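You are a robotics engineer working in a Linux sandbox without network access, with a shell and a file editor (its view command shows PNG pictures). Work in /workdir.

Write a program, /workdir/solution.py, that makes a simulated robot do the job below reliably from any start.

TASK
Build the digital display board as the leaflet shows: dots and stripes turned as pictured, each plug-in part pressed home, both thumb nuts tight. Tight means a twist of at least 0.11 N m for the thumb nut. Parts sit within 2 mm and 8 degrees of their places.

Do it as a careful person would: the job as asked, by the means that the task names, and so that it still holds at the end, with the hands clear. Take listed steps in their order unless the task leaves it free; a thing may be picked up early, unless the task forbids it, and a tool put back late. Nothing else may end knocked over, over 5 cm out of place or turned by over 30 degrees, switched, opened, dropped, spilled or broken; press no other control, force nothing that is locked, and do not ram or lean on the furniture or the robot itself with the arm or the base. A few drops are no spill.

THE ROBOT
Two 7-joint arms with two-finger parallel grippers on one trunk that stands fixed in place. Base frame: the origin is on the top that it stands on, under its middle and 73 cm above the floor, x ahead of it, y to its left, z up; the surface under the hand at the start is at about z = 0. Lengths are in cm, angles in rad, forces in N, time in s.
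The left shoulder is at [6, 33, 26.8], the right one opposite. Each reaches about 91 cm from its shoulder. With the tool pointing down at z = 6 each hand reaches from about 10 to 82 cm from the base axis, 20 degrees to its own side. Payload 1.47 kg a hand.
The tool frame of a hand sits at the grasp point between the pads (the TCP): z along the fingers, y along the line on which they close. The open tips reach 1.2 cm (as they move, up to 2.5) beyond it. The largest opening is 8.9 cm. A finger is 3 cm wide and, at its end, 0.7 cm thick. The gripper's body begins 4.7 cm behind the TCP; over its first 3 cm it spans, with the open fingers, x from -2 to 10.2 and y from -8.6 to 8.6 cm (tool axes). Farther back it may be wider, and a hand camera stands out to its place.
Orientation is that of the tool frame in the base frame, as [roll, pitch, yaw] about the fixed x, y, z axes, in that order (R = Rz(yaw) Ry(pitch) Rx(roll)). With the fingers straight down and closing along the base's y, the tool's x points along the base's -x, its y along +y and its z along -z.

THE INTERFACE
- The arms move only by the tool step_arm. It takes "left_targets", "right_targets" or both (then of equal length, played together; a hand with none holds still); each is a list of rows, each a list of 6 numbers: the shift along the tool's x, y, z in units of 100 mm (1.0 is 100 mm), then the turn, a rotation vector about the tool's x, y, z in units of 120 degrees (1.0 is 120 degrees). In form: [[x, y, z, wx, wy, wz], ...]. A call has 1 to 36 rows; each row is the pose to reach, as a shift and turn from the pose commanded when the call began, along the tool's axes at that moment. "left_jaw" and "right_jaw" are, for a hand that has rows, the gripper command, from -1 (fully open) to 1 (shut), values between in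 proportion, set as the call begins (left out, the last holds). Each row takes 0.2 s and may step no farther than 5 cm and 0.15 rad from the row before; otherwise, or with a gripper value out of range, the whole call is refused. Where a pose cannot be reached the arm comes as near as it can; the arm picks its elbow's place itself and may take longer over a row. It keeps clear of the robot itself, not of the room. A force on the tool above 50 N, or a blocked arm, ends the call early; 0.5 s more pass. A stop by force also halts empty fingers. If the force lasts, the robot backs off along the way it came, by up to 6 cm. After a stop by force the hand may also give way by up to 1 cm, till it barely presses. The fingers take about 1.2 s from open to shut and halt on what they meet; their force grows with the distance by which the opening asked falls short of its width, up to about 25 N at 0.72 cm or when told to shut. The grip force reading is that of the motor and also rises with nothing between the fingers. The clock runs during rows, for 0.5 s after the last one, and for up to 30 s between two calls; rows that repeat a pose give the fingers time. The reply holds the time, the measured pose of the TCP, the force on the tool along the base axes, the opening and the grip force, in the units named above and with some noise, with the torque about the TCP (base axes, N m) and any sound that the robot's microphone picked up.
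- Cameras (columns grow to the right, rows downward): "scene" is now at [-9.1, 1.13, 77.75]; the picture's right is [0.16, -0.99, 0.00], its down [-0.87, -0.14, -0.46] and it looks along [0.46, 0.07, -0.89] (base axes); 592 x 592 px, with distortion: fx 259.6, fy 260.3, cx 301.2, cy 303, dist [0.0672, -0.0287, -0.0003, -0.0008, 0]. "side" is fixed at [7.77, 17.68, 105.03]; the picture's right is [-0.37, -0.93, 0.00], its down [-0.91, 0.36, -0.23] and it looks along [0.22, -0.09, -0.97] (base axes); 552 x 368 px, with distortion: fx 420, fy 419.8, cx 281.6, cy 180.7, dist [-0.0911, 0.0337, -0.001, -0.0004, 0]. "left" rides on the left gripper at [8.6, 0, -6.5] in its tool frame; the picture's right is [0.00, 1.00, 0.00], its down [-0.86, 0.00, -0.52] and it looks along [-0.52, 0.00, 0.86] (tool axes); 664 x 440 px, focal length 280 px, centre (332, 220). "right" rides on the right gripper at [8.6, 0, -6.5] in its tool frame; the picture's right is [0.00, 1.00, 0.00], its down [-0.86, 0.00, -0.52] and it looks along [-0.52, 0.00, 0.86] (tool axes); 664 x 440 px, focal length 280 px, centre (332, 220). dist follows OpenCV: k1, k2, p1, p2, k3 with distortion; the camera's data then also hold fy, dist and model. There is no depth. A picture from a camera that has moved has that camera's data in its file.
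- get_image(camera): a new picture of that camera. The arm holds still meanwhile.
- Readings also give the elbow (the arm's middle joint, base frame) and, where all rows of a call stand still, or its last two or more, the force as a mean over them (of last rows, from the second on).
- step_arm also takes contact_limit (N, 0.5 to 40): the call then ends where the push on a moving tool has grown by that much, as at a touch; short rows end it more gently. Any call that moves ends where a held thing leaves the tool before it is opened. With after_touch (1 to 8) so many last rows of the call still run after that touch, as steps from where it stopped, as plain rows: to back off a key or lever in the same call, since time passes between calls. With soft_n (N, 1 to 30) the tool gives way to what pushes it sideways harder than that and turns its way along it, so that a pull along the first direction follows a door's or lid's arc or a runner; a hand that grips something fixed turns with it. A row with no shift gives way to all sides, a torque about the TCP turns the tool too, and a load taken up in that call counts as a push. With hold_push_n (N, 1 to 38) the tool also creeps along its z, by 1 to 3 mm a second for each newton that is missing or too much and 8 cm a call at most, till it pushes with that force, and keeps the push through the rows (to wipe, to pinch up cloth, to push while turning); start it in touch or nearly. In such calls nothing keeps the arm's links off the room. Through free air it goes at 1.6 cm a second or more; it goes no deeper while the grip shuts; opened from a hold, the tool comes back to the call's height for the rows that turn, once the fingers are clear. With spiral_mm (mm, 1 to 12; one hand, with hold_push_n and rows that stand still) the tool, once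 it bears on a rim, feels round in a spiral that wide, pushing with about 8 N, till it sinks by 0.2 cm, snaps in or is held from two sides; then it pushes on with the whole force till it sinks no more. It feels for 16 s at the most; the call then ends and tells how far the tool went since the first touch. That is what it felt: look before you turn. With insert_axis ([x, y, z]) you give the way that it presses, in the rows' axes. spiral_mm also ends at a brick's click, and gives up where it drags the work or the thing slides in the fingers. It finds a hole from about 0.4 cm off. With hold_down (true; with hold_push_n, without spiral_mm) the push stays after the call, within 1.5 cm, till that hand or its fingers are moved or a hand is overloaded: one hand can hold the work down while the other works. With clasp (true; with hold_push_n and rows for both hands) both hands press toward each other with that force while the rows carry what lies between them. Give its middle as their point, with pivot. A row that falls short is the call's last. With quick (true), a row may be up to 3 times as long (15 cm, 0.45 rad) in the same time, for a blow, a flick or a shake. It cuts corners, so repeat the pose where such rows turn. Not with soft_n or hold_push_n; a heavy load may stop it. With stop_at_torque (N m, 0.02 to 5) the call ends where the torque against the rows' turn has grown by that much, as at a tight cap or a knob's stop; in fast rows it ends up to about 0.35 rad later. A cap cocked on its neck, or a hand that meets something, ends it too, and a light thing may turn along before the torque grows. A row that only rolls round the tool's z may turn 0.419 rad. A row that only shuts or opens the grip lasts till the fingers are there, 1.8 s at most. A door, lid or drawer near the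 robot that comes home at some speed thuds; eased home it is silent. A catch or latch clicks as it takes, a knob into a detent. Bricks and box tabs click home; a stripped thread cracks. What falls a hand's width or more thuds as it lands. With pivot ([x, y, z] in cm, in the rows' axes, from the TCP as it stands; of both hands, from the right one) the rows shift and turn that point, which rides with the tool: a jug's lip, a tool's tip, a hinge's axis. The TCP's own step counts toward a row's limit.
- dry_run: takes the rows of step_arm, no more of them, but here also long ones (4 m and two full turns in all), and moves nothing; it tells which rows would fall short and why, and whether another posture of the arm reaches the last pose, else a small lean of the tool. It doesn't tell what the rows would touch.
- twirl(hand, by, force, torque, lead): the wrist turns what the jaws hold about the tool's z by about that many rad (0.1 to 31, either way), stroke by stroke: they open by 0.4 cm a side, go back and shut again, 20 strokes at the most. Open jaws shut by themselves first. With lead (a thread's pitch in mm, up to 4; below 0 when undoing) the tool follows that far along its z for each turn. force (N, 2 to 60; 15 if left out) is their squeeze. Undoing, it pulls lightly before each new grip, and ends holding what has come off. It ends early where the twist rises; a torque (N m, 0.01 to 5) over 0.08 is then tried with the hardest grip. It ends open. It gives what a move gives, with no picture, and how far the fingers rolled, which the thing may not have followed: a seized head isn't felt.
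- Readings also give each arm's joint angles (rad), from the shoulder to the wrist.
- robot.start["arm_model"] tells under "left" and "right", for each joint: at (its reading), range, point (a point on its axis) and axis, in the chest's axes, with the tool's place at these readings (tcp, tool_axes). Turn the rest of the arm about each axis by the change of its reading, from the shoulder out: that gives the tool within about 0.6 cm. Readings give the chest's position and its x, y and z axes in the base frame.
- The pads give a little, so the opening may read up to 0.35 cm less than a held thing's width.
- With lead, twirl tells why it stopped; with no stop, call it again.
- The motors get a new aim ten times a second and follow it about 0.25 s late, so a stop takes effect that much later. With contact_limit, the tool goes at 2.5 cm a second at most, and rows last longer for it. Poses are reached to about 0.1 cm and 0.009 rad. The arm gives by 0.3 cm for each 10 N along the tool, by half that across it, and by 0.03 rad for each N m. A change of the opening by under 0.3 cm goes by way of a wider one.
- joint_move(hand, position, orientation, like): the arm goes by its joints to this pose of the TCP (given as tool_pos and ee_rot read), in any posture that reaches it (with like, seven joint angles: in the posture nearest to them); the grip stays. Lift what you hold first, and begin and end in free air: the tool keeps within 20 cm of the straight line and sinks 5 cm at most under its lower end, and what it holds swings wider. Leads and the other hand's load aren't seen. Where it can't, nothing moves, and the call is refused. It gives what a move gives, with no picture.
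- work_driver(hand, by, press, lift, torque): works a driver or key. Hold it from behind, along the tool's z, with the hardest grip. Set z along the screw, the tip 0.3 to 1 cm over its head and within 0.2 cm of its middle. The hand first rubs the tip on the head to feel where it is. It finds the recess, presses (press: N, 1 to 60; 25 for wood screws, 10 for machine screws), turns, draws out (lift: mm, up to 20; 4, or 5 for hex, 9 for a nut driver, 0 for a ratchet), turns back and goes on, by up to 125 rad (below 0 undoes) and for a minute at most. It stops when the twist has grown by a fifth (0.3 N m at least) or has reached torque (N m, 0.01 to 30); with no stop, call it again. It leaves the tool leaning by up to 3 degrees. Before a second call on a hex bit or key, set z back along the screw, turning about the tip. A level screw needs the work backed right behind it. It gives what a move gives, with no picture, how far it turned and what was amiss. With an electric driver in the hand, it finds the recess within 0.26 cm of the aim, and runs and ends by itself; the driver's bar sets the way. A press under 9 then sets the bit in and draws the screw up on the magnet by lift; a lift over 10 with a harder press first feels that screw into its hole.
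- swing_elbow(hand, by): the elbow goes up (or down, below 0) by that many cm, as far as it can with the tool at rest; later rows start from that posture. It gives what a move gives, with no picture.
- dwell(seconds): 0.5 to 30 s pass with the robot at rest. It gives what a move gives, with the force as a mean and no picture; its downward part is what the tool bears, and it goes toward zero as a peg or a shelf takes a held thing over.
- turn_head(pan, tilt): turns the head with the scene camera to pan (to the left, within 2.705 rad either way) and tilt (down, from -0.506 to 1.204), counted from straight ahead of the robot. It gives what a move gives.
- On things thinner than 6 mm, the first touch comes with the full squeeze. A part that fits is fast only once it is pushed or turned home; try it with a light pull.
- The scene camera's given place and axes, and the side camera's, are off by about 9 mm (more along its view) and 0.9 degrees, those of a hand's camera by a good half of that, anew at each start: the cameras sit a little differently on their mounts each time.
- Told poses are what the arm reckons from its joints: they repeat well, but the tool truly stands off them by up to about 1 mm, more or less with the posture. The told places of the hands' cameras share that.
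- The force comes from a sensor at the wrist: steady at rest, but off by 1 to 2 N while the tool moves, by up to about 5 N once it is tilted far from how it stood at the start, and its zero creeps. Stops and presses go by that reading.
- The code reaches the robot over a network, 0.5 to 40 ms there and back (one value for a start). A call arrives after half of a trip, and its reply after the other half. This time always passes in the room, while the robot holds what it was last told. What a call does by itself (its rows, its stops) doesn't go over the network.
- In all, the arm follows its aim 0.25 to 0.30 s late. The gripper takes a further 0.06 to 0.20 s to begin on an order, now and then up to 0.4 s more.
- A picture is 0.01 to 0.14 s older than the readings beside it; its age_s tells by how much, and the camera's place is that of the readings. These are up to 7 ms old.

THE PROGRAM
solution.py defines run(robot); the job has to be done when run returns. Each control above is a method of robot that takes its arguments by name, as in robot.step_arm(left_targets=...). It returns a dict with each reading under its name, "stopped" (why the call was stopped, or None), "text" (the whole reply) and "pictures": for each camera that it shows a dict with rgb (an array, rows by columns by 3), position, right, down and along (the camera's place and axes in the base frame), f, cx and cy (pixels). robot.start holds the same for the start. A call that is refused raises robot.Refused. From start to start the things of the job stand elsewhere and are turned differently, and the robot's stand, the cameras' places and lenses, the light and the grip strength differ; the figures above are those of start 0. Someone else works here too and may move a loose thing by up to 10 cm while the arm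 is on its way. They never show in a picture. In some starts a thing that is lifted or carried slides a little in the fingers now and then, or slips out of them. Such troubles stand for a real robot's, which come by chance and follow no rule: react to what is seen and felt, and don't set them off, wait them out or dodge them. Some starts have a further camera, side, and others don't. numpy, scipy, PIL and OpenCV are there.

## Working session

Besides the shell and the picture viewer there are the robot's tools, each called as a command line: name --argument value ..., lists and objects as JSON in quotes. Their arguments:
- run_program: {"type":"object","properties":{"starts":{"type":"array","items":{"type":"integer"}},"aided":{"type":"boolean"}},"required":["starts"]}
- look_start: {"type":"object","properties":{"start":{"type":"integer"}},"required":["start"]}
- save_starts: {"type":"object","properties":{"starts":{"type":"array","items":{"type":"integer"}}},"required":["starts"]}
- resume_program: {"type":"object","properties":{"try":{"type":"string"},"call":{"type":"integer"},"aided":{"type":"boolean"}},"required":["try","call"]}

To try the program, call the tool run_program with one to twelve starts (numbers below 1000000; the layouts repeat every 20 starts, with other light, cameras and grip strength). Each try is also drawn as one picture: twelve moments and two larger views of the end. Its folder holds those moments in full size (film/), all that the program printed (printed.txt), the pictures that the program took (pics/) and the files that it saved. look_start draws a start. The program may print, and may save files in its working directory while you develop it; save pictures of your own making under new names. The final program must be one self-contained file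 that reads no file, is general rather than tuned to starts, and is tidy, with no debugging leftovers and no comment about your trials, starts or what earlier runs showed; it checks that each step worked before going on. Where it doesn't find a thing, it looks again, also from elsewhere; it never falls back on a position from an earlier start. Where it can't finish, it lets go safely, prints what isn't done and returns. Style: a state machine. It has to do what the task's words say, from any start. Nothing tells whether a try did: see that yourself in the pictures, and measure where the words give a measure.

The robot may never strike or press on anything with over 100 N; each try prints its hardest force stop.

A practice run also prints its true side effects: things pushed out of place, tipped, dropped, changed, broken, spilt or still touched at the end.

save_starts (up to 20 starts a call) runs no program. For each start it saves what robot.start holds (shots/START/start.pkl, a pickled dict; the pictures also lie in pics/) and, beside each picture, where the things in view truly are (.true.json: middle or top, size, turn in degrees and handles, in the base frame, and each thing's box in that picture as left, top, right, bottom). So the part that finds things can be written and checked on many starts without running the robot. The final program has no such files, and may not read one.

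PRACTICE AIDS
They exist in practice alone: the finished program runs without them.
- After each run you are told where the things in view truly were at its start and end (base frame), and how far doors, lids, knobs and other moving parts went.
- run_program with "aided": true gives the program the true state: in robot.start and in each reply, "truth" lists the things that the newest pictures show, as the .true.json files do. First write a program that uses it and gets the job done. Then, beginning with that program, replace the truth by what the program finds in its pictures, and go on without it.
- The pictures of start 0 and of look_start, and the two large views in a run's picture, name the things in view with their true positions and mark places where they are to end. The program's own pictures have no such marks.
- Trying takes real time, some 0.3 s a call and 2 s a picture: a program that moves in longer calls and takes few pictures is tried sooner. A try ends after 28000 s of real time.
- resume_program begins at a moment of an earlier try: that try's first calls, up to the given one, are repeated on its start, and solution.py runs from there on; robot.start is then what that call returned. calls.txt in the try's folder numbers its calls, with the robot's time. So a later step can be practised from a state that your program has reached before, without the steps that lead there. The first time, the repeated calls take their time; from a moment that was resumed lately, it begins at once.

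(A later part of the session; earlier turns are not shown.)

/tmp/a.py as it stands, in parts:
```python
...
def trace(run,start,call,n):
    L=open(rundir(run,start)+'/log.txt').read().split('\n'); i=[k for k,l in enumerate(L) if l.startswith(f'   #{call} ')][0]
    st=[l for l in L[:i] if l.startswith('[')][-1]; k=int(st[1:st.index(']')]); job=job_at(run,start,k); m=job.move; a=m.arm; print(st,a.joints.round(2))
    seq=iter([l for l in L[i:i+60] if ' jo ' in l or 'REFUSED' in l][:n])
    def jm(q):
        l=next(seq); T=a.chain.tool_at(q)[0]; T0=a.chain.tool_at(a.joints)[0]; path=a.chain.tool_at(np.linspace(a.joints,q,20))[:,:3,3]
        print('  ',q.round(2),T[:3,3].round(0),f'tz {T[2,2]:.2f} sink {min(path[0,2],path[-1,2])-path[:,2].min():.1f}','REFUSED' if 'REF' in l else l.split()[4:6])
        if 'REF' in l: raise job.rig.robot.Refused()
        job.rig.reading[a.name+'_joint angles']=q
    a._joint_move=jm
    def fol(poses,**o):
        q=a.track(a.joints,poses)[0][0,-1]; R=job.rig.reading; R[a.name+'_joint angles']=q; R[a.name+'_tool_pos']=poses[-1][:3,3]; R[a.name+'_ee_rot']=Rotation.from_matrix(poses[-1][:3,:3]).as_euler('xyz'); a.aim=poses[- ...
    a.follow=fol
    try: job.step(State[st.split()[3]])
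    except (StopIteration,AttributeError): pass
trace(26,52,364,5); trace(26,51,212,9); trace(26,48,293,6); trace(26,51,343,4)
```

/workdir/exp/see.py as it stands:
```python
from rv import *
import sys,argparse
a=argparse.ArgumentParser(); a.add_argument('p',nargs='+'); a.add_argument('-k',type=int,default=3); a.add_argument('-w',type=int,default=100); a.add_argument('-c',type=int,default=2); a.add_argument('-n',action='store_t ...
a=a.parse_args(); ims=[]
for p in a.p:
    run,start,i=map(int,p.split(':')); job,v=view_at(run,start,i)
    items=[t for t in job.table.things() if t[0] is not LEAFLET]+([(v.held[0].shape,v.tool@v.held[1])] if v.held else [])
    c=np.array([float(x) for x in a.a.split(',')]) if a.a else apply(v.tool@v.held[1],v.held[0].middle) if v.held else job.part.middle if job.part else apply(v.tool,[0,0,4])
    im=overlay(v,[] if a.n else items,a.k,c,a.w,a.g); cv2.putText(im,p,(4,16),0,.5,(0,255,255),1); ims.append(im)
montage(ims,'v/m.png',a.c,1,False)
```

```bash
cd /workdir; sed -i 's/except (StopIteration,AttributeError): pass/except (StopIteration,AttributeError,RuntimeError): pass/; s/^trace(26,52,364,5); //' /tmp/a.py; ./py /tmp/a.py 2>&1 | cut -c1-130
```

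```text
[44] call 210 SET_DOWN short chip  [ 0.25  0.08 -0.03  2.54  0.01  0.52 -2.78]
   [ 0.73 -0.15 -0.27  2.53  0.67  0.34 -2.61] [48. 11. 18.] tz -0.86 sink 0.0 ['dq=0.01', 'p=[47.83,11.28,17.66]']
   [ 1.2  -0.23 -0.51  2.57  1.33 -0.04 -2.45] [47.  8. 21.] tz -0.70 sink 0.0 ['dq=0.01', 'p=[47.04,8.29,20.82]']
   [ 1.68 -0.31 -0.75  2.6   2.   -0.41 -2.28] [38. 11. 15.] tz -0.83 sink 0.0 REFUSED
   [ 1.2  -0.53 -0.51  2.47  1.33 -0.04 -2.45] [49.  8. 38.] tz -0.40 sink 0.0 ['dq=0.01', 'p=[49.37,7.94,37.8]']
   [ 1.68 -0.46 -0.75  2.55  2.   -0.41 -2.28] [39.  9. 20.] tz -0.75 sink 0.0 REFUSED
   [ 0.68 -0.56 -0.26  2.5   0.67  0.58 -2.45] [45. 10. 35.] tz -0.66 sink 0.0 ['dq=0.02', 'p=[44.55,9.97,34.62]']
   [ 0.16 -0.59 -0.    2.54 -0.    1.19 -2.45] [36. 28. 24.] tz -1.00 sink 0.0 ['dq=0.03', 'p=[35.94,28.05,23.77]']
   [ 0.66 -0.54 -0.25  2.57  0.67  0.69 -2.37] [41. 10. 29.] tz -0.74 sink 0.0 ['dq=0.01', 'p=[40.99,9.65,29.3]']
   [ 1.16 -0.49 -0.5   2.59  1.34  0.2  -2.28] [44.  5. 29.] tz -0.52 sink 0.0 ['dq=0.03', 'p=[43.54,4.51,29.09]']
[67] call 291 SET_DOWN brown capacitor  [ 0.23 -0.29  0.78  2.86  0.38  0.55  2.39]
   [ 0.73 -0.49  0.25  2.76  0.99  0.42  1.32] [28. -1. 20.] tz -0.80 sink 0.0 ['dq=0.01', 'p=[27.69,-1.27,20.03]']
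   [ 1.17 -0.45 -0.17  2.71  1.56  0.02  0.3 ] [34.  0. 23.] tz -0.64 sink 0.0 ['dq=0.03', 'p=[34.02,0.27,22.79]']
   [ 1.61 -0.41 -0.59  2.67  2.12 -0.38 -0.71] [33.  9. 16.] tz -0.82 sink 0.0 REFUSED
   [ 1.17 -0.75 -0.17  2.61  1.56  0.02  0.3 ] [35.  0. 41.] tz -0.29 sink 0.0 ['dq=0.03', 'p=[35.06,0.12,40.69]']
   [ 1.61 -0.56 -0.59  2.62  2.12 -0.38 -0.71] [34.  6. 22.] tz -0.72 sink 0.0 REFUSED
   [ 0.84 -0.7  -0.11  2.59  1.04  0.41  0.3 ] [37.  2. 40.] tz -0.46 sink 0.0 ['dq=0.01', 'p=[37.31,1.76,39.23]']
[66] call 342 SEAT brown capacitor  [ 0.19  0.26 -0.03  2.71 -1.27 -1.18  2.76]
   [ 0.36  0.12 -0.03  2.48 -0.87 -0.6   1.46] [51.  2. 23.] tz -0.52 sink 0.5 ['dq=0.02', 'p=[50.82,1.69,22.59]']
   [ 0.52 -0.01 -0.04  2.25 -0.46 -0.03  0.15] [58.  2. 32.] tz -0.60 sink 0.0 REFUSED
   [ 0.29 -0.11 -0.02  2.5  -0.58 -0.01  1.02] [56. 15. 23.] tz -0.73 sink 0.0 ['dq=0.03', 'p=[55.56,15.0,23.43]']
   [ 0.23 -0.35 -0.01  2.52 -0.29  0.59  0.58] [49. 26. 23.] tz -0.91 sink 0.0 ['dq=0.02', 'p=[49.33,25.6,23.39]']
```

```bash
cd /workdir; grep "^\[\|!!\|  \. \| pic " runs/026_start59/log.txt | sed -n '/INSPECT brown/,$p' | head -7 | cut -c1-160; n=$(grep " pic " runs/026_start59/log.txt | tail -1 | awk '{print $3}'); ./py exp/see.py 26:59:$((n-1)) 26:59:$n -w 110 -k 2 -c 2 -a 40.7,-11.9,0.5
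```

```text
[109] call 441 INSPECT brown capacitor 
   #446 pic 104 right e=[-0.03  0.07  0.01] [0 2 0]
   #448 pic 105 right e=[ 0.08 -0.09 -0.07] [0 2 0]
  . review brown capacitor -> brown capacitor [ 40.66 -12.17   0.5 ] up 0.00 yaw -2 m 3.6 s 0.65 l 0 moved [-0.02 -0.01 -0.  ]
  . review nut -> nut [ 41.86 -14.01   0.36] up 1.00 yaw 1 m 3.6 s 0.73 l 0 moved [-0.02  0.02  0.  ]
[110] call 448 PLAN brown capacitor 
[111] call 448 PICK brown capacitor left cost 5.7 w 1.8 gap 0.45 151/0/0 > 150/0/0 seats=False at [ 41.9 -14.   -0. ]
```

View /workdir/v/m.png

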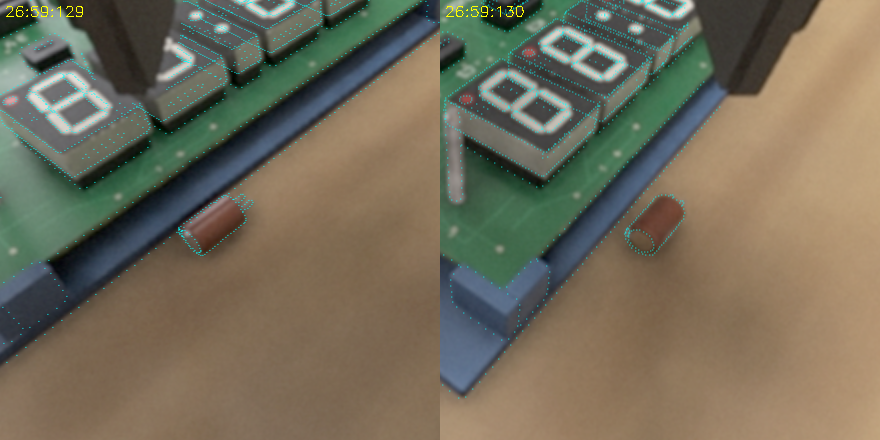

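```bash
cd /workdir && ls && wc -l src/*.py && cat mk.sh && cat exp/log.py
```

```text
dev.py
ed.py
exp
lg.sh
lib.py
mk.sh
ortho.py
par.sh
pics
py
runs
shots
show.py
solution.py
src
start0
truth.py
v
    72 src/a_geom.py
    88 src/b_kin.py
   139 src/c_solid.py
   257 src/d_models.py
   246 src/e_view.py
   185 src/f_fit.py
   326 src/g_arm.py
    73 src/h_scene.py
   355 src/i_parts.py
   292 src/j_grasp.py
   144 src/k_hand.py
   473 src/l_job.py
  2650 total
#!/bin/bash
cat src/[a-z]_*.py exp/log.py "$@" > solution.py

import pickle as _pickle, time as _time, io as _io, os as _os, traceback as _tb, builtins as _b
_LOG=[None]
def note(*a):
    with open('log.txt','a') as f: _b.print('  .',*a,file=f)
def print(*a,**k):
    _b.print(*a,**k)
    with open('log.txt','a') as f: _b.print('!!',*a,file=f)
_SHORT={'digit module':'digit','colon module':'colon','orange relay':'relay','buzzer module':'buzzer','white fuse':'fuse','coin cell':'cell','white spacer':'spacer','red window pane':'pane'}
class Logged:
    """dev only: logs every call, keeps the data of every picture"""
    def __init__(s,robot):
        s._r=robot; s.start=dict(robot.start)
        if 'arm_model' not in s.start:
            s.start['arm_model']=_pickle.load(open('/workdir/shots/0/start.pkl','rb'))['arm_model']
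        s.start['pictures']=dict(s.start.get('pictures') or {})
        for k in ('left','right'):
            if k not in s.start['pictures']: s.start['pictures'][k]=robot.get_image(camera=k)['pictures'][k]
        _pickle.dump({k:v for k,v in s.start.items()},open('start.pkl','wb'))
        s.Refused=robot.Refused; s.meta=[]; s.last=robot.start; s.tag=''; s.n=0; s.job=None; s.err=''
    def say(s,*a):
        with open('log.txt','a') as f: _b.print(*a,file=f)
    def __getattr__(s,name):
        def f(**kw):
            try: r=getattr(s._r,name)(**kw)
            except s.Refused as e:
                s.say('   REFUSED',name,e); raise
            s.n+=1
            if name=='get_image':
                c=kw['camera']; p=dict(r['pictures'][c]); p.pop('rgb'); L=s.last; a=s.job and s.job.rig.arms.get(c)
                s.meta.append(dict(p,cam=c,tag=s.tag,call=s.n,T={k:pose(L[k+'_tool_pos'],Rotation.from_euler('xyz',L[k+'_ee_rot']).as_matrix()) for k in ('left','right')},w={k:L[k+'_opening'] for k in ('left','right')},q={k:L[k+'_joint angles'] for k in ('left','right')},truth=r.get('truth'),
                    held=a and a.held and (a.held[0].name,a.held[1]),other_held=a and a.other.held and (a.other.held[0].name,a.other.held[1]),state=s.state))
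                _pickle.dump(s.meta,open('meta.pkl','wb')); s.say(f'   #{s.n} pic {len(s.meta)-1} {c}',s.err)
            elif 't' in r:
                s.last=r; h=kw.get('hand') or ('left' if 'left_targets' in kw else 'right' if 'right_targets' in kw else s.__dict__.get('h','right')); s.h=h
                extra=[l for l in r['text'].split('\n') if not l.startswith(('t:','left_','right_','chest','head','left joints','right joints','hardest'))]
                o=' '.join(f"{k.split('_')[-1][:3]}={round(v,2) if isinstance(v,float) else v}" for k,v in kw.items() if not k.endswith('targets') and k not in ('hand','position','orientation','like'))
                if 'like' in kw: o+=f"dq={np.abs(np.array(kw['like'])-r[h+'_joint angles']).max():.2f}"
                st=(r['stopped'] or '').replace('; the commanded pose is now the measured one','').replace(f' ({h} hand)','').replace('stopped in ','').split('; the comm')[0].replace('the force on the tool changed by as much as was asked','touch')
                s.say(f"   #{s.n} {r['t']:.0f} {name[:2]} {h[0]}{len(kw.get(h+'_targets',[]))} {o} p={r[h+'_tool_pos']} F={r[h+'_ft_force']} w={r[h+'_opening']}".replace(', ',','),st,' | '.join(x for x in extra if x!=r['stopped'] and not x.startswith('stopped')))
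            return r
        return f
def _named():
    d={'BOARD':BOARD,'FOAM':FOAM,'RACK':RACK,'LEAFLET':LEAFLET,'BARE':BARE}
    d.update({'K'+k:v for k,v in KINDS.items()}); d.update({'S'+x.label:x for x in SEATS}); return d
def _save(job,state,f):
    """the job's state as plain data"""
    t=job.table; names={id(v):k for k,v in _named().items()}
    P=lambda p:(p.kind.name,p.pose,p.leaning,p.score,p.match,p.share,p.inspected)
    m=job.move
    _pickle.dump(dict(state=state.name,fix={names[id(k)]:v for k,v in t.fixtures.items()},loose=[P(p) for p in t.loose],seated={k.label:v for k,v in t.seated.items()},
        cam={a.name:(a.camera.error,a.camera.casts,a.camera.told_mount,a.aim,a.held and (a.held[0].name,a.held[1]),a.held_width,a.parked,a.out) for a in job.arms},busy=job.rig.busy.name,seat=job.seat and job.seat.label,
        part=job.part and P(job.part),part_i=t.loose.index(job.part) if job.part in t.loose else None,move=m and dict(vars(m),arm=m.arm.name),hints=job.hints,setbacks=job.setbacks,moves=job.moves,snapped=job.snapped,pressed=job.pressed,
        tight=[x.label for x in job.tight],reading={k:v for k,v in job.rig.reading.items() if k not in ('pictures','truth')}),open(f,'wb'))
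def _restore(job,f):
    d=_pickle.load(open(f,'rb')); N=_named(); t=job.table=Table(d['fix']['BOARD']); t.fixtures={N[k]:v for k,v in d['fix'].items()}
    P=lambda p:Part(KINDS[p[0]],*p[1:])
    t.loose=[P(p) for p in d['loose']]; t.seated={N['S'+k]:v for k,v in d['seated'].items()}
    for a in job.arms:
        a.camera.error,a.camera.casts,a.camera.told_mount,a.aim,h,a.held_width,a.parked,a.out=(*d['cam'][a.name],a.name==d['busy'])[:8]; a.held=h and (KINDS[h[0]],h[1]); job.board_views[a]=[]
    job.rig.busy=job.rig.arms[d['busy']]; job.seat=d['seat'] and N['S'+d['seat']]
    job.part=t.loose[d['part_i']] if d['part_i'] is not None else d['part'] and P(d['part'])
    job.move=d['move'] and Move(**dict(d['move'],arm=job.rig.arms[d['move']['arm']]))
    job.hints,job.setbacks,job.moves,job.snapped=d['hints'],d['setbacks'],d['moves'],d['snapped']; job.pressed=d.get('pressed',False); job.tight={N['S'+k] for k in d['tight']}
    job.update_room(); return State[d['state']],d
def _leans(T): R=T[:3,:3]; return f'{heading(R[:,0]):.0f}/{np.degrees(np.arctan2(R[2,0],-R[2,2])):.0f}/{np.degrees(np.arcsin(R[2,1])):.0f}'
_look=Arm.look
def _noted_look(a):
    d=difference(a.pose,a.aim); a.rig.robot.err=f'e={d[:3].round(2)} {(1000*d[3:]).round().astype(int)}'; return _look(a)
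Arm.look=_noted_look
RESUME=None; STOP_AFTER=None
def run(robot):
    cv2.setNumThreads(1); _os.makedirs('st',exist_ok=True)
    rb=Logged(robot); job=rb.job=Job(rb); state=State.FIND_BOARD; k=0; cpu={}
    if RESUME: state,_=_restore(job,RESUME)
    while state is not State.DONE:
        rb.state=k; rb.tag=f"{state.name} {job.seat.label if job.seat else ''}"; m=job.move
        if job.table and len(job.board_views)==2: _save(job,state,f'st/{k}.pkl')
        rb.say(f'[{k}] call {rb.n} {rb.tag}',f'{m.arm.name} cost {m.cost:.1f} w {m.width:.1f} gap {m.gap} {_leans(m.start@m.hold)} > {_leans(m.goal@m.hold)} seats={m.seats} at {m.start[:3,3].round(1)}' if state is State.PICK else '')
        t=_time.process_time(); name=state.name
        try: state=job.step(state)
        except Exception:
            print('CRASH in',rb.tag,_tb.format_exc()[-700:]); break
        cpu[name]=cpu.get(name,0)+_time.process_time()-t; k+=1
        if STOP_AFTER and state is State.CHOOSE and any(x.label==STOP_AFTER for x in job.table.seated): break
    rb.say('cpu',{k:round(v) for k,v in cpu.items()})
    _b.print('t',rb.last['t'],'pics',len(rb.meta),'cpu',round(sum(cpu.values())),'MB',__import__('resource').getrusage(0).ru_maxrss//1024)
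```

```bash
cd /workdir && cat src/l_job.py
```

```text
# ----------------------------------------------------------------------------
# The job, as a state machine
# ----------------------------------------------------------------------------

MOST_SETBACKS, MOST_MOVES = 16, 12
NUT_TORQUE, THREAD_PITCH = 0.16, 0.07


class State(Enum):
    FIND_BOARD = auto()
    CALIBRATE = auto()
    SURVEY = auto()
    CHOOSE = auto()
    SEARCH = auto()
    INSPECT = auto()
    PLAN = auto()
    PICK = auto()
    SHOW = auto()
    SET_DOWN = auto()
    SEAT = auto()
    VERIFY = auto()
    PRESS = auto()
    TIGHTEN = auto()
    FINAL_CHECK = auto()
    RECOVER = auto()
    FINISH = auto()
    DONE = auto()


class Job:
    """Each state is the method of its name, which does one step, checks it and gives the next state."""

    def __init__(self, robot):
        self.rig = Rig(robot)
        self.arms = list(self.rig.arms.values())
        self.table = None
        self.board_views = {}
        self.seat = self.part = self.move = None
        self.views, self.hints = [], []
        self.setbacks = self.moves = 0
        self.snapped = self.pressed = False
        self.tight, self.checked = set(), set()

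    def run(self, state=State.FIND_BOARD):
        while state is not State.DONE:
            state = self.step(state)

    def step(self, state):
        try:
            return getattr(self, f"on_{state.name.lower()}")()
        except (Trouble, self.rig.robot.Refused) as trouble:
            print(f"{self.seat.label if self.seat else 'setting up'}: {trouble}")
            self.setbacks += 1
            if isinstance(trouble, Slipped):
                self.hints.append(trouble.place)
            if state is State.FINISH:
                return State.DONE
            return State.RECOVER if self.setbacks < MOST_SETBACKS else State.FINISH

    # -- helpers

    def park(self, arm):
        y = min(39, self.table.board[1, 3] + 38) if arm.name == "left" else -42
        arm.park([pose([x, y, 26], downward(side)) for x in (26, 30) for side in (-30, 0, 30)])

    def use(self, arm):
        """Only one arm at a time is out over the table."""
        if arm.other.out:
            self.park(arm.other)
        self.rig.busy = arm
        return arm

    def look_at(self, point, arm=None, side=None, **how):
        """Views of a point by the given arm, or else by the handier one."""
        def distance(candidate):
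            return np.linalg.norm(point - candidate.chain.shoulder) - 12 * (candidate is self.rig.busy)

        arm = arm or min(self.arms, key=distance)
        try:
            return look_at(self.use(arm), point, side, **how)
        except NoWay:
            return look_at(self.use(arm.other), point, side, **how)

    def update_room(self):
        board = self.table.board[:3, 3]
        anywhere = [pose([board[0] + 14, y, 0]) for y in (-42, 0, 42)]
        self.rig.room = room_shape(board, [self.table.fixtures[LEAFLET]] if LEAFLET in self.table.fixtures else anywhere)
        self.rig.relief = self.table.relief()

    def place_of(self, seat):
        return self.table.board @ seat.place

    def stands_in_seat(self, part):
        shift, turn = misfit(part, self.place_of(self.seat))
        return part.kind is self.seat.kind and np.hypot(*shift[:2]) < 0.3 and shift[2] < self.seat.entry and turn < 20

    def check_board(self, views):
        if self.table.adjust_fixture(BOARD, views) < 0.3 and not self.table.follow_fixture(BOARD, views):
            self.hints.append(None)
            raise Trouble("the board is not where it was")

    # -- getting to know the table

    def on_find_board(self):
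        board = rough_board(self.rig.robot.start["pictures"].values())
        for pan, tilt in ((0, 1.0), (0.6, 1.0), (-0.6, 1.0), (0, 0.6)):
            if board is None:
                self.rig.call("turn_head", pan=pan, tilt=tilt)
                board = rough_board([self.rig.robot.get_image(camera="scene")["pictures"]["scene"]])
        if board is None:
            raise Trouble("the board is not in sight")
        self.table = Table(board)
        self.update_room()
        self.rig.busy = self.rig.arms["right"]
        return State.CALIBRATE

    def on_calibrate(self):
        """Learn how a hand's camera sits, from four sides over the board."""
        arm = self.use(next(arm for arm in self.arms if arm not in self.board_views))
        place = self.table.board[:3, 3] + 10.5 * Z
        postures = arm.best_postures([pose(place, downward(0))])[0]
        if not len(postures):
            raise NoWay(f"the {arm.name} arm does not reach the board")
        sense = np.sign(arm.chain.frames(postures[:1])[0, 6, 2, :3] @ arm.chain.axes[6])
        sides = sorted(np.arange(0, 360, 90) + 35 * self.setbacks, key=lambda side: wrap(np.degrees(postures[0, 6]) + sense * side))
        views = []
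        for side in sides:
            with suppress(NoWay):
                arm.travel(pose(place, downward(side)), width=FULL_OPENING * (side != sides[-1]))
                arm.stay(2)
                views.append(arm.look())
        if len(views) < 3:
            raise NoWay(f"the {arm.name} hand can't turn over the board")
        for view in views:
            view.develop()
            view.expect([])
        board = self.table.board if self.board_views else seek(views, BOARD, range(-120, -59, 5))[0]
        board, share = calibrate(arm.camera, views, board)
        note("calibrated", round(share, 2), board[:2, 3].round(2), round(heading(board[:3, 0]), 2), np.median(arm.camera.casts, axis=0).round(2))
        if share < 0.45:
            arm.camera.error = np.eye(4)
            raise Trouble(f"the {arm.name} camera does not make out the board")
        self.table.fixtures[BOARD] = board
        self.board_views[arm] = views + self.sweep(arm)
        return State.SURVEY if len(self.board_views) == 2 else State.CALIBRATE

    def sweep(self, arm):
        """Views of the arm's half of the table."""
        x, y = self.table.board[:2, 3] + RANDOM.uniform(-3, 3, 2) * (self.seat is not None)
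        views = []
        for ahead, aside in ((11, 7), (11, 22), (11, 37), (-11, 37), (-11, 22), (-11, 7)):
            point = [max(17, x + ahead), y + (aside if arm.name == "left" else -aside), 0]
            with suppress(NoWay):
                arm.travel_to_any([[looking(point, 22, side, 25, 6)] for side in (-120, -90, -60, 60, 90, 120)], width=0)
                views.append(arm.look())
        return views

    def on_survey(self):
        """Map the whole table anew."""
        views = []
        for arm in sorted(self.arms, key=lambda arm: arm is not self.rig.busy):
            views += self.board_views[arm] or self.sweep(self.use(arm))
            self.board_views[arm] = []
        self.table.map(views)
        self.update_room()
        return State.CHOOSE

    # -- finding the next part

    def on_choose(self):
        seat = next((seat for seat in SEATS if seat not in self.table.seated or (seat.kind.name == "nut" and seat not in self.tight)), None)
        if seat is not self.seat:
            self.seat, self.setbacks, self.moves, self.pressed = seat, 0, 0, False
        if seat is None:
            return State.FINAL_CHECK
        if self.setbacks >= MOST_SETBACKS:
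            return State.FINISH
        if seat in self.table.seated:
            return State.TIGHTEN
        parts = [part for part in self.table.loose if part.kind is seat.kind]
        parts = [part for part in parts if part.belief > SURE] or parts
        if not parts or self.hints:
            return State.SEARCH
        self.update_room()
        moves = [Planner(self.rig, self.table, part).to_seat(seat, self.arms) for part in parts]
        self.part, self.move = min(zip(parts, moves), key=lambda pair: pair[1].cost if pair[1] else MOST_COST + 1 / pair[0].belief)
        return State.INSPECT

    def on_search(self):
        """Look where something went missing, then closer at doubtful parts, then everywhere."""
        if self.hints:
            point = self.hints.pop()
            if point is None:
                return State.SURVEY
            views = self.look_at(point * [1, 1, 0], close=False)
            self.table.find_missing(views, plan_round(point, 14, 14))
            return State.CHOOSE
        doubtful = self.table.doubtful()
        if doubtful:
            self.part, self.move = doubtful[0], None
            return State.INSPECT
        self.hints.append(None)
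        self.setbacks += 2
        raise Trouble(f"no {self.seat.kind.name} is in sight")

    def on_inspect(self):
        """Look closely at the part and at what lies next to it."""
        table, point = self.table, self.part.middle
        side = heading((self.move.start @ self.move.hold)[:3, 0]) if self.move else None
        self.views = self.look_at(point, self.move and self.move.arm, side, facing=self.part.telling_sides())
        for shape, _ in around(table.fixtures.items(), point, 2):
            if shape is not LEAFLET:
                table.adjust_fixture(shape, self.views)
        neighbours = [part for part in table.loose if part is not self.part and np.linalg.norm(part.middle - point) < 4.5]
        self.part = table.review(self.views, self.part, afresh=True)
        if not self.part:
            self.hints.append(point)
            self.setbacks += 0.5
            return State.CHOOSE
        for part in neighbours:
            table.review(self.views, part)
        table.find_parts(self.views, plan_round(point, 5, 5))
        return State.PLAN if self.part.kind is self.seat.kind else State.CHOOSE

    def on_plan(self):
        """Find a way to the seat; failing that, make room."""
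        self.update_room()
        self.moves += 1
        if self.moves > MOST_MOVES:
            return State.FINISH
        if self.stands_in_seat(self.part) and not self.pressed:
            self.table.loose.remove(self.part)
            self.snapped = False
            return State.VERIFY
        self.move = Planner(self.rig, self.table, self.part).next_move(self.seat, self.arms, FAIR_COST + 3 * (self.moves - 1))
        if self.move:
            return State.PICK
        points = np.array([self.part.middle, self.place_of(self.seat)[:3, 3]])
        gaps = {part: part.kind.shape.distance(apply(inv(part.pose), points)).min() for part in self.table.loose if part is not self.part}
        for part in sorted(gaps, key=gaps.get):
            self.move = gaps[part] < 4 and Planner(self.rig, self.table, part).aside(self.arms)
            if self.move:
                self.part = part
                return State.PICK
        raise Trouble("there is no way to take hold of the part")

    # -- moving it

    def on_pick(self):
        move, kind, arm = self.move, self.part.kind, self.use(self.move.arm)
        grasp = move.start @ move.hold
        arm.approach(shifted(grasp, HOVER * way_out(grasp)), [grasp], move.width + 2 * move.gap)
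        arm.stay(3)
        view, unloaded = arm.look(), arm.force[2]
        start = self.table.track(self.part, move.start, view, [other for other in self.views if other.camera is view.camera])
        if start is None:
            self.setbacks += 1
            return State.INSPECT if self.setbacks < MOST_SETBACKS else State.FINISH
        grasp, move.start = start @ move.hold, start
        arm.glide(shifted(grasp, 1.5 * way_out(grasp)), grasp, step=0.3, rest=1, contact_limit=4)
        if np.linalg.norm(arm.pose[:3, 3] - grasp[:3, 3]) > 0.3:
            raise Trouble("the fingers met something on their way down")
        arm.stay(2, width=0)
        if not arm.holds(move.width):
            raise Trouble(f"the fingers shut to {arm.opening:.1f} cm instead of {move.width:.1f}")
        move.hold = move.hold @ pose((inv(grasp) @ arm.pose)[:3, 3] * [1, 0, 1])
        arm.held, arm.held_width = (kind, inv(move.hold)), move.width
        on_board = BOARD.distance(apply(inv(self.table.board), self.part.middle)) < 2 and self.part.middle[2] > PCB_TOP
        if on_board and not lift_off(arm, 0.5, unloaded):
            let_go(arm)
            self.pressed = False
            raise Trouble("the part is fast in the board")
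        self.table.loose.remove(self.part)
        arm.glide(shifted(arm.aim, 1.0 * Z), shifted(arm.aim, 2.5 * Z), step=0.5)
        return State.SET_DOWN if not move.seats else State.SHOW if kind.round and kind.pins else State.SEAT

    def on_show(self):
        """A round part may sit turned in the fingers: let the other hand's camera see how its pins stand."""
        move, arm, kind = self.move, self.move.arm, self.part.kind
        views = show_foot(arm, move.hold, kind.spins == 1)
        self.use(arm)
        turn = turn_in_hand(views, kind, arm.pose @ inv(move.hold), arm)
        if turn is None:
            raise Trouble("the pins don't show where they should be")
        move.start, move.hold = move.start @ pose(R=rot(Z, turn)), pose(R=rot(Z, -turn)) @ move.hold
        arm.held = kind, inv(move.hold)
        onward = Planner(self.rig, self.table, self.part).carry_on(move, self.seat)
        if not onward:
            raise Trouble("the pins point the wrong way for this grip")
        self.move = onward
        return State.SEAT

    def on_set_down(self):
        move, arm, kind = self.move, self.move.arm, self.part.kind
        T, back = move.goal @ move.hold, move.goal is move.start
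        arm.approach(shifted(T, (1.2 if back else 0.5) * Z), [T])
        drop = 0 if back else apply(move.goal, kind.shape.corners)[:, 2].min()
        sink(arm, arm.aim, arm.aim[2, 3] - T[2, 3] + 0.1 * (drop < 0.1), 2)
        self.table.loose.append(replace(self.part, pose=shifted(move.goal, -drop * Z), leaning=back and self.part.leaning, inspected=False))
        let_go(arm, move.gap if back else WIDE_GAP)
        return State.CHOOSE

    def on_seat(self):
        """Lower the part into its seat, feel for the seat if it stands on the rim, and push it home."""
        move, arm, seat = self.move, self.move.arm, self.seat
        tool = inv(self.table.board) @ move.goal @ move.hold
        lift = max(0.0, (apply(inv(self.table.board) @ move.goal, seat.kind.middle) - apply(seat.place, seat.kind.middle))[2])
        above = seat.entry - lift + 0.3
        arm.approach(shifted(self.table.board @ tool, (above + 0.3) * Z), [self.table.board @ tool])
        self.check_board([arm.look()])
        home = self.table.board @ tool
        arm.glide(shifted(home, above * Z), step=0.3, rest=4)
        snaps, unloaded = self.rig.snaps, arm.force[2]

        def short():
            return arm.pose[2, 3] - home[2, 3]

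        def entered():
            return self.rig.snaps > snaps or (short() < np.clip(above - 0.62, 0.2, 0.6) and np.hypot(*(arm.pose - home)[:2, 3]) < 0.5)

        force = min(seat.push, FIRST_PUSH)
        sink(arm, arm.aim, above + (0 if lift > 0.1 else 0.15 + GIVE * force), force)
        note("push", round(short(), 2), self.rig.snaps > snaps)
        if not entered():
            feel_for_hole(arm, seat.push)
            note("spiral", round(short(), 2), (arm.pose - home)[:2, 3].round(2), self.rig.snaps > snaps)
        elif seat.snaps and self.rig.snaps == snaps:
            sink(arm, arm.aim, arm.aim[2, 3] - home[2, 3] + 0.25 + GIVE * seat.push, seat.push)
            note("push on", round(short(), 2), self.rig.snaps > snaps)
        if not entered() and lift_off(arm, 0.6, unloaded):
            raise Trouble("the part does not go in")
        self.snapped, self.pressed = self.rig.snaps > snaps, False
        let_go(arm)
        return State.VERIFY

    def on_verify(self):
        """See that the part is in its seat. Where neither a snap nor the picture tells that it is home, it is pressed."""
        seat, table, arm, place = self.seat, self.table, self.rig.busy, self.place_of(self.seat)
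        middle = apply(place, seat.kind.middle)
        views = [arm.look()]
        self.check_board(views)
        shown = self.snapped or table.shows(views, seat.kind, self.place_of(seat))
        if not shown:
            views, known = self.look_at(middle, arm), list(table.loose)
            self.check_board(views)
            shown = table.shows(views, seat.kind, self.place_of(seat))
        if not shown:
            table.find_parts(views, plan_round(middle, 7, 7))
            found = [part for part in table.loose if part not in known and part.kind is seat.kind]
            if any(not self.stands_in_seat(part) for part in found):
                raise Trouble("the part lies beside its seat")
            table.loose = [part for part in table.loose if part not in found]
            shown = any(abs(misfit(part, place)[0][2]) < 0.15 for part in found)
        if not shown or (seat.snaps and not self.snapped):
            return State.PRESS
        table.seated[seat] = seat.place
        return State.CHOOSE

    def on_press(self):
        """Push the part home with the shut fingertips, which also tell how high it stands."""
        seat, place, relief = self.seat, self.place_of(self.seat), self.table.relief()
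        top = np.r_[apply(place, seat.kind.middle)[:2], apply(place, seat.kind.shape.corners)[:, 2].max() + fingertip(0)]
        tools = [pose(top, downward(side)) for side in range(0, 360, 30)]
        options = [(crowding(T[:3, :3], [top], 0, 0, relief, self.rig.room)[0] + arm.reach_cost(T) + 3 * (arm is not self.rig.busy), arm, T)
                   for arm in self.arms for T in tools]
        cost, arm, T = min(options, key=lambda option: option[0])
        self.pressed = True
        self.hints.append(top)
        if not np.isfinite(cost):
            raise NoWay("there is no room to press the part")
        above, force = seat.entry + 0.4, seat.push + 4
        self.use(arm).approach(shifted(T, above * Z), [T], 0)
        sink(arm, arm.aim, above + 0.15 + GIVE * force, force)
        proud = arm.pose[2, 3] - T[2, 3]
        note("press", round(proud, 2))
        arm.glide(shifted(arm.aim, 2.5 * Z), rest=1)
        if abs(proud) > 0.2:
            raise Trouble("the part does not go home" if proud > 0 else "the part is not in its seat")
        self.hints.pop()
        self.table.seated[seat] = seat.place
        return State.CHOOSE

    def on_tighten(self):
        """Turn a nut down until the twist at the wrist rises to the torque asked for."""
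        seat, table, kind = self.seat, self.table, self.seat.kind
        width, foot = kind.size[0], table.seated[seat][2, 3]

        def tool(R):
            return pose(self.place_of(seat)[:3, 3] * [1, 1, 0] + (foot + 0.17 + fingertip(width)) * Z, R)

        options = [(arm.reach_cost(tool(downward(side))) + (arm is not self.rig.busy), arm, side) for arm in self.arms for side in range(0, 360, 45)]
        _, arm, side = min(options, key=lambda option: option[0])
        self.use(arm).approach(shifted(tool(downward(side)), HOVER * Z), [tool(downward(side))], width + 1.0)
        self.check_board([arm.look()])
        for _ in range(5):
            T = tool(downward(heading(arm.pose[:3, 0])))
            arm.glide(T, step=0.3, rest=1, contact_limit=5)
            if np.linalg.norm(arm.pose[:3, 3] - T[:3, 3]) > 0.3:
                raise Trouble("the fingers met something beside the nut")
            reply = self.rig.call("twirl", hand=arm.name, by=31, lead=10 * THREAD_PITCH, torque=NUT_TORQUE)
            arm.aim = arm.pose
            rolled = re.search(r"fingers rolled: (-?[\d.]+)", reply["text"])
            foot = max(TIGHT_NUT, foot - (abs(float(rolled[1])) if rolled else 0) * THREAD_PITCH / (2 * np.pi))
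            table.seated[seat] = shifted(seat.place, (foot - seat.place[2, 3]) * Z)
            if reply["stopped"]:
                break
        arm.glide(shifted(arm.aim, 3 * Z), step=0.7, rest=1)
        views = [arm.look()]
        self.check_board(views)
        down = shifted(seat.place, (TIGHT_NUT - seat.place[2, 3]) * Z)
        del table.seated[seat]
        seen = table.shows(views, kind, table.board @ down)
        table.seated[seat] = down if seen else shifted(seat.place, (foot - seat.place[2, 3]) * Z)
        if "torque" not in (reply["stopped"] or "") or not seen:
            raise Trouble(f"the nut is not tight yet ({reply['stopped']})")
        self.tight.add(seat)
        return State.CHOOSE

    def on_final_check(self):
        """Look over the board once more. A part in the open that doesn't show in its seat is checked again."""
        table = self.table
        views = self.look_at(apply(table.board, [0, -2.5, SOCKET_TOP]))
        self.check_board(views)
        for seat in SEATS:
            if seat not in self.checked and seat.place[1, 3] < 0:
                self.checked.add(seat)
                del table.seated[seat]
                if not table.shows(views, seat.kind, self.place_of(seat)):
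                    self.seat, self.snapped, self.pressed = seat, False, False
                    return State.VERIFY
                table.seated[seat] = seat.place
        return State.FINISH

    # -- when something goes wrong, and at the end

    def on_recover(self):
        """Put down what is held and get clear, then take stock."""
        arm = self.rig.busy
        if arm and arm.other.out and arm.other.parked is not None:
            self.park(arm.other)
        if arm and arm.held and arm.holds(arm.held_width):
            onward = Planner(self.rig, self.table, self.part).carry_on(self.move, None)
            if onward:
                self.move = onward
                return State.SET_DOWN
            self.hints.append(arm.pose[:3, 3])
            sink(arm, arm.aim, arm.headroom(arm.pose) + TALLEST, 2)
        if arm:
            arm.aim = arm.pose
            if arm.held or arm.headroom(arm.pose) < -0.2:
                let_go(arm, rise=1.5)
            arm.rise()
        return State.FIND_BOARD if not self.table else State.CALIBRATE if len(self.board_views) < 2 else State.CHOOSE

    def on_finish(self):
        left = [seat.label for seat in SEATS if not self.table or seat not in self.table.seated or (seat.kind.name == "nut" and seat not in self.tight)]
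        print("Not done: " + ", ".join(left) if left else "The board is built.")
        arm = self.rig.busy
        if arm and self.on_recover() is State.SET_DOWN:
            self.on_set_down()
        if arm:
            self.park(arm)
        return State.DONE


def note(*words):
    pass


def run(robot):
    cv2.setNumThreads(1)
    Job(robot).run()
```

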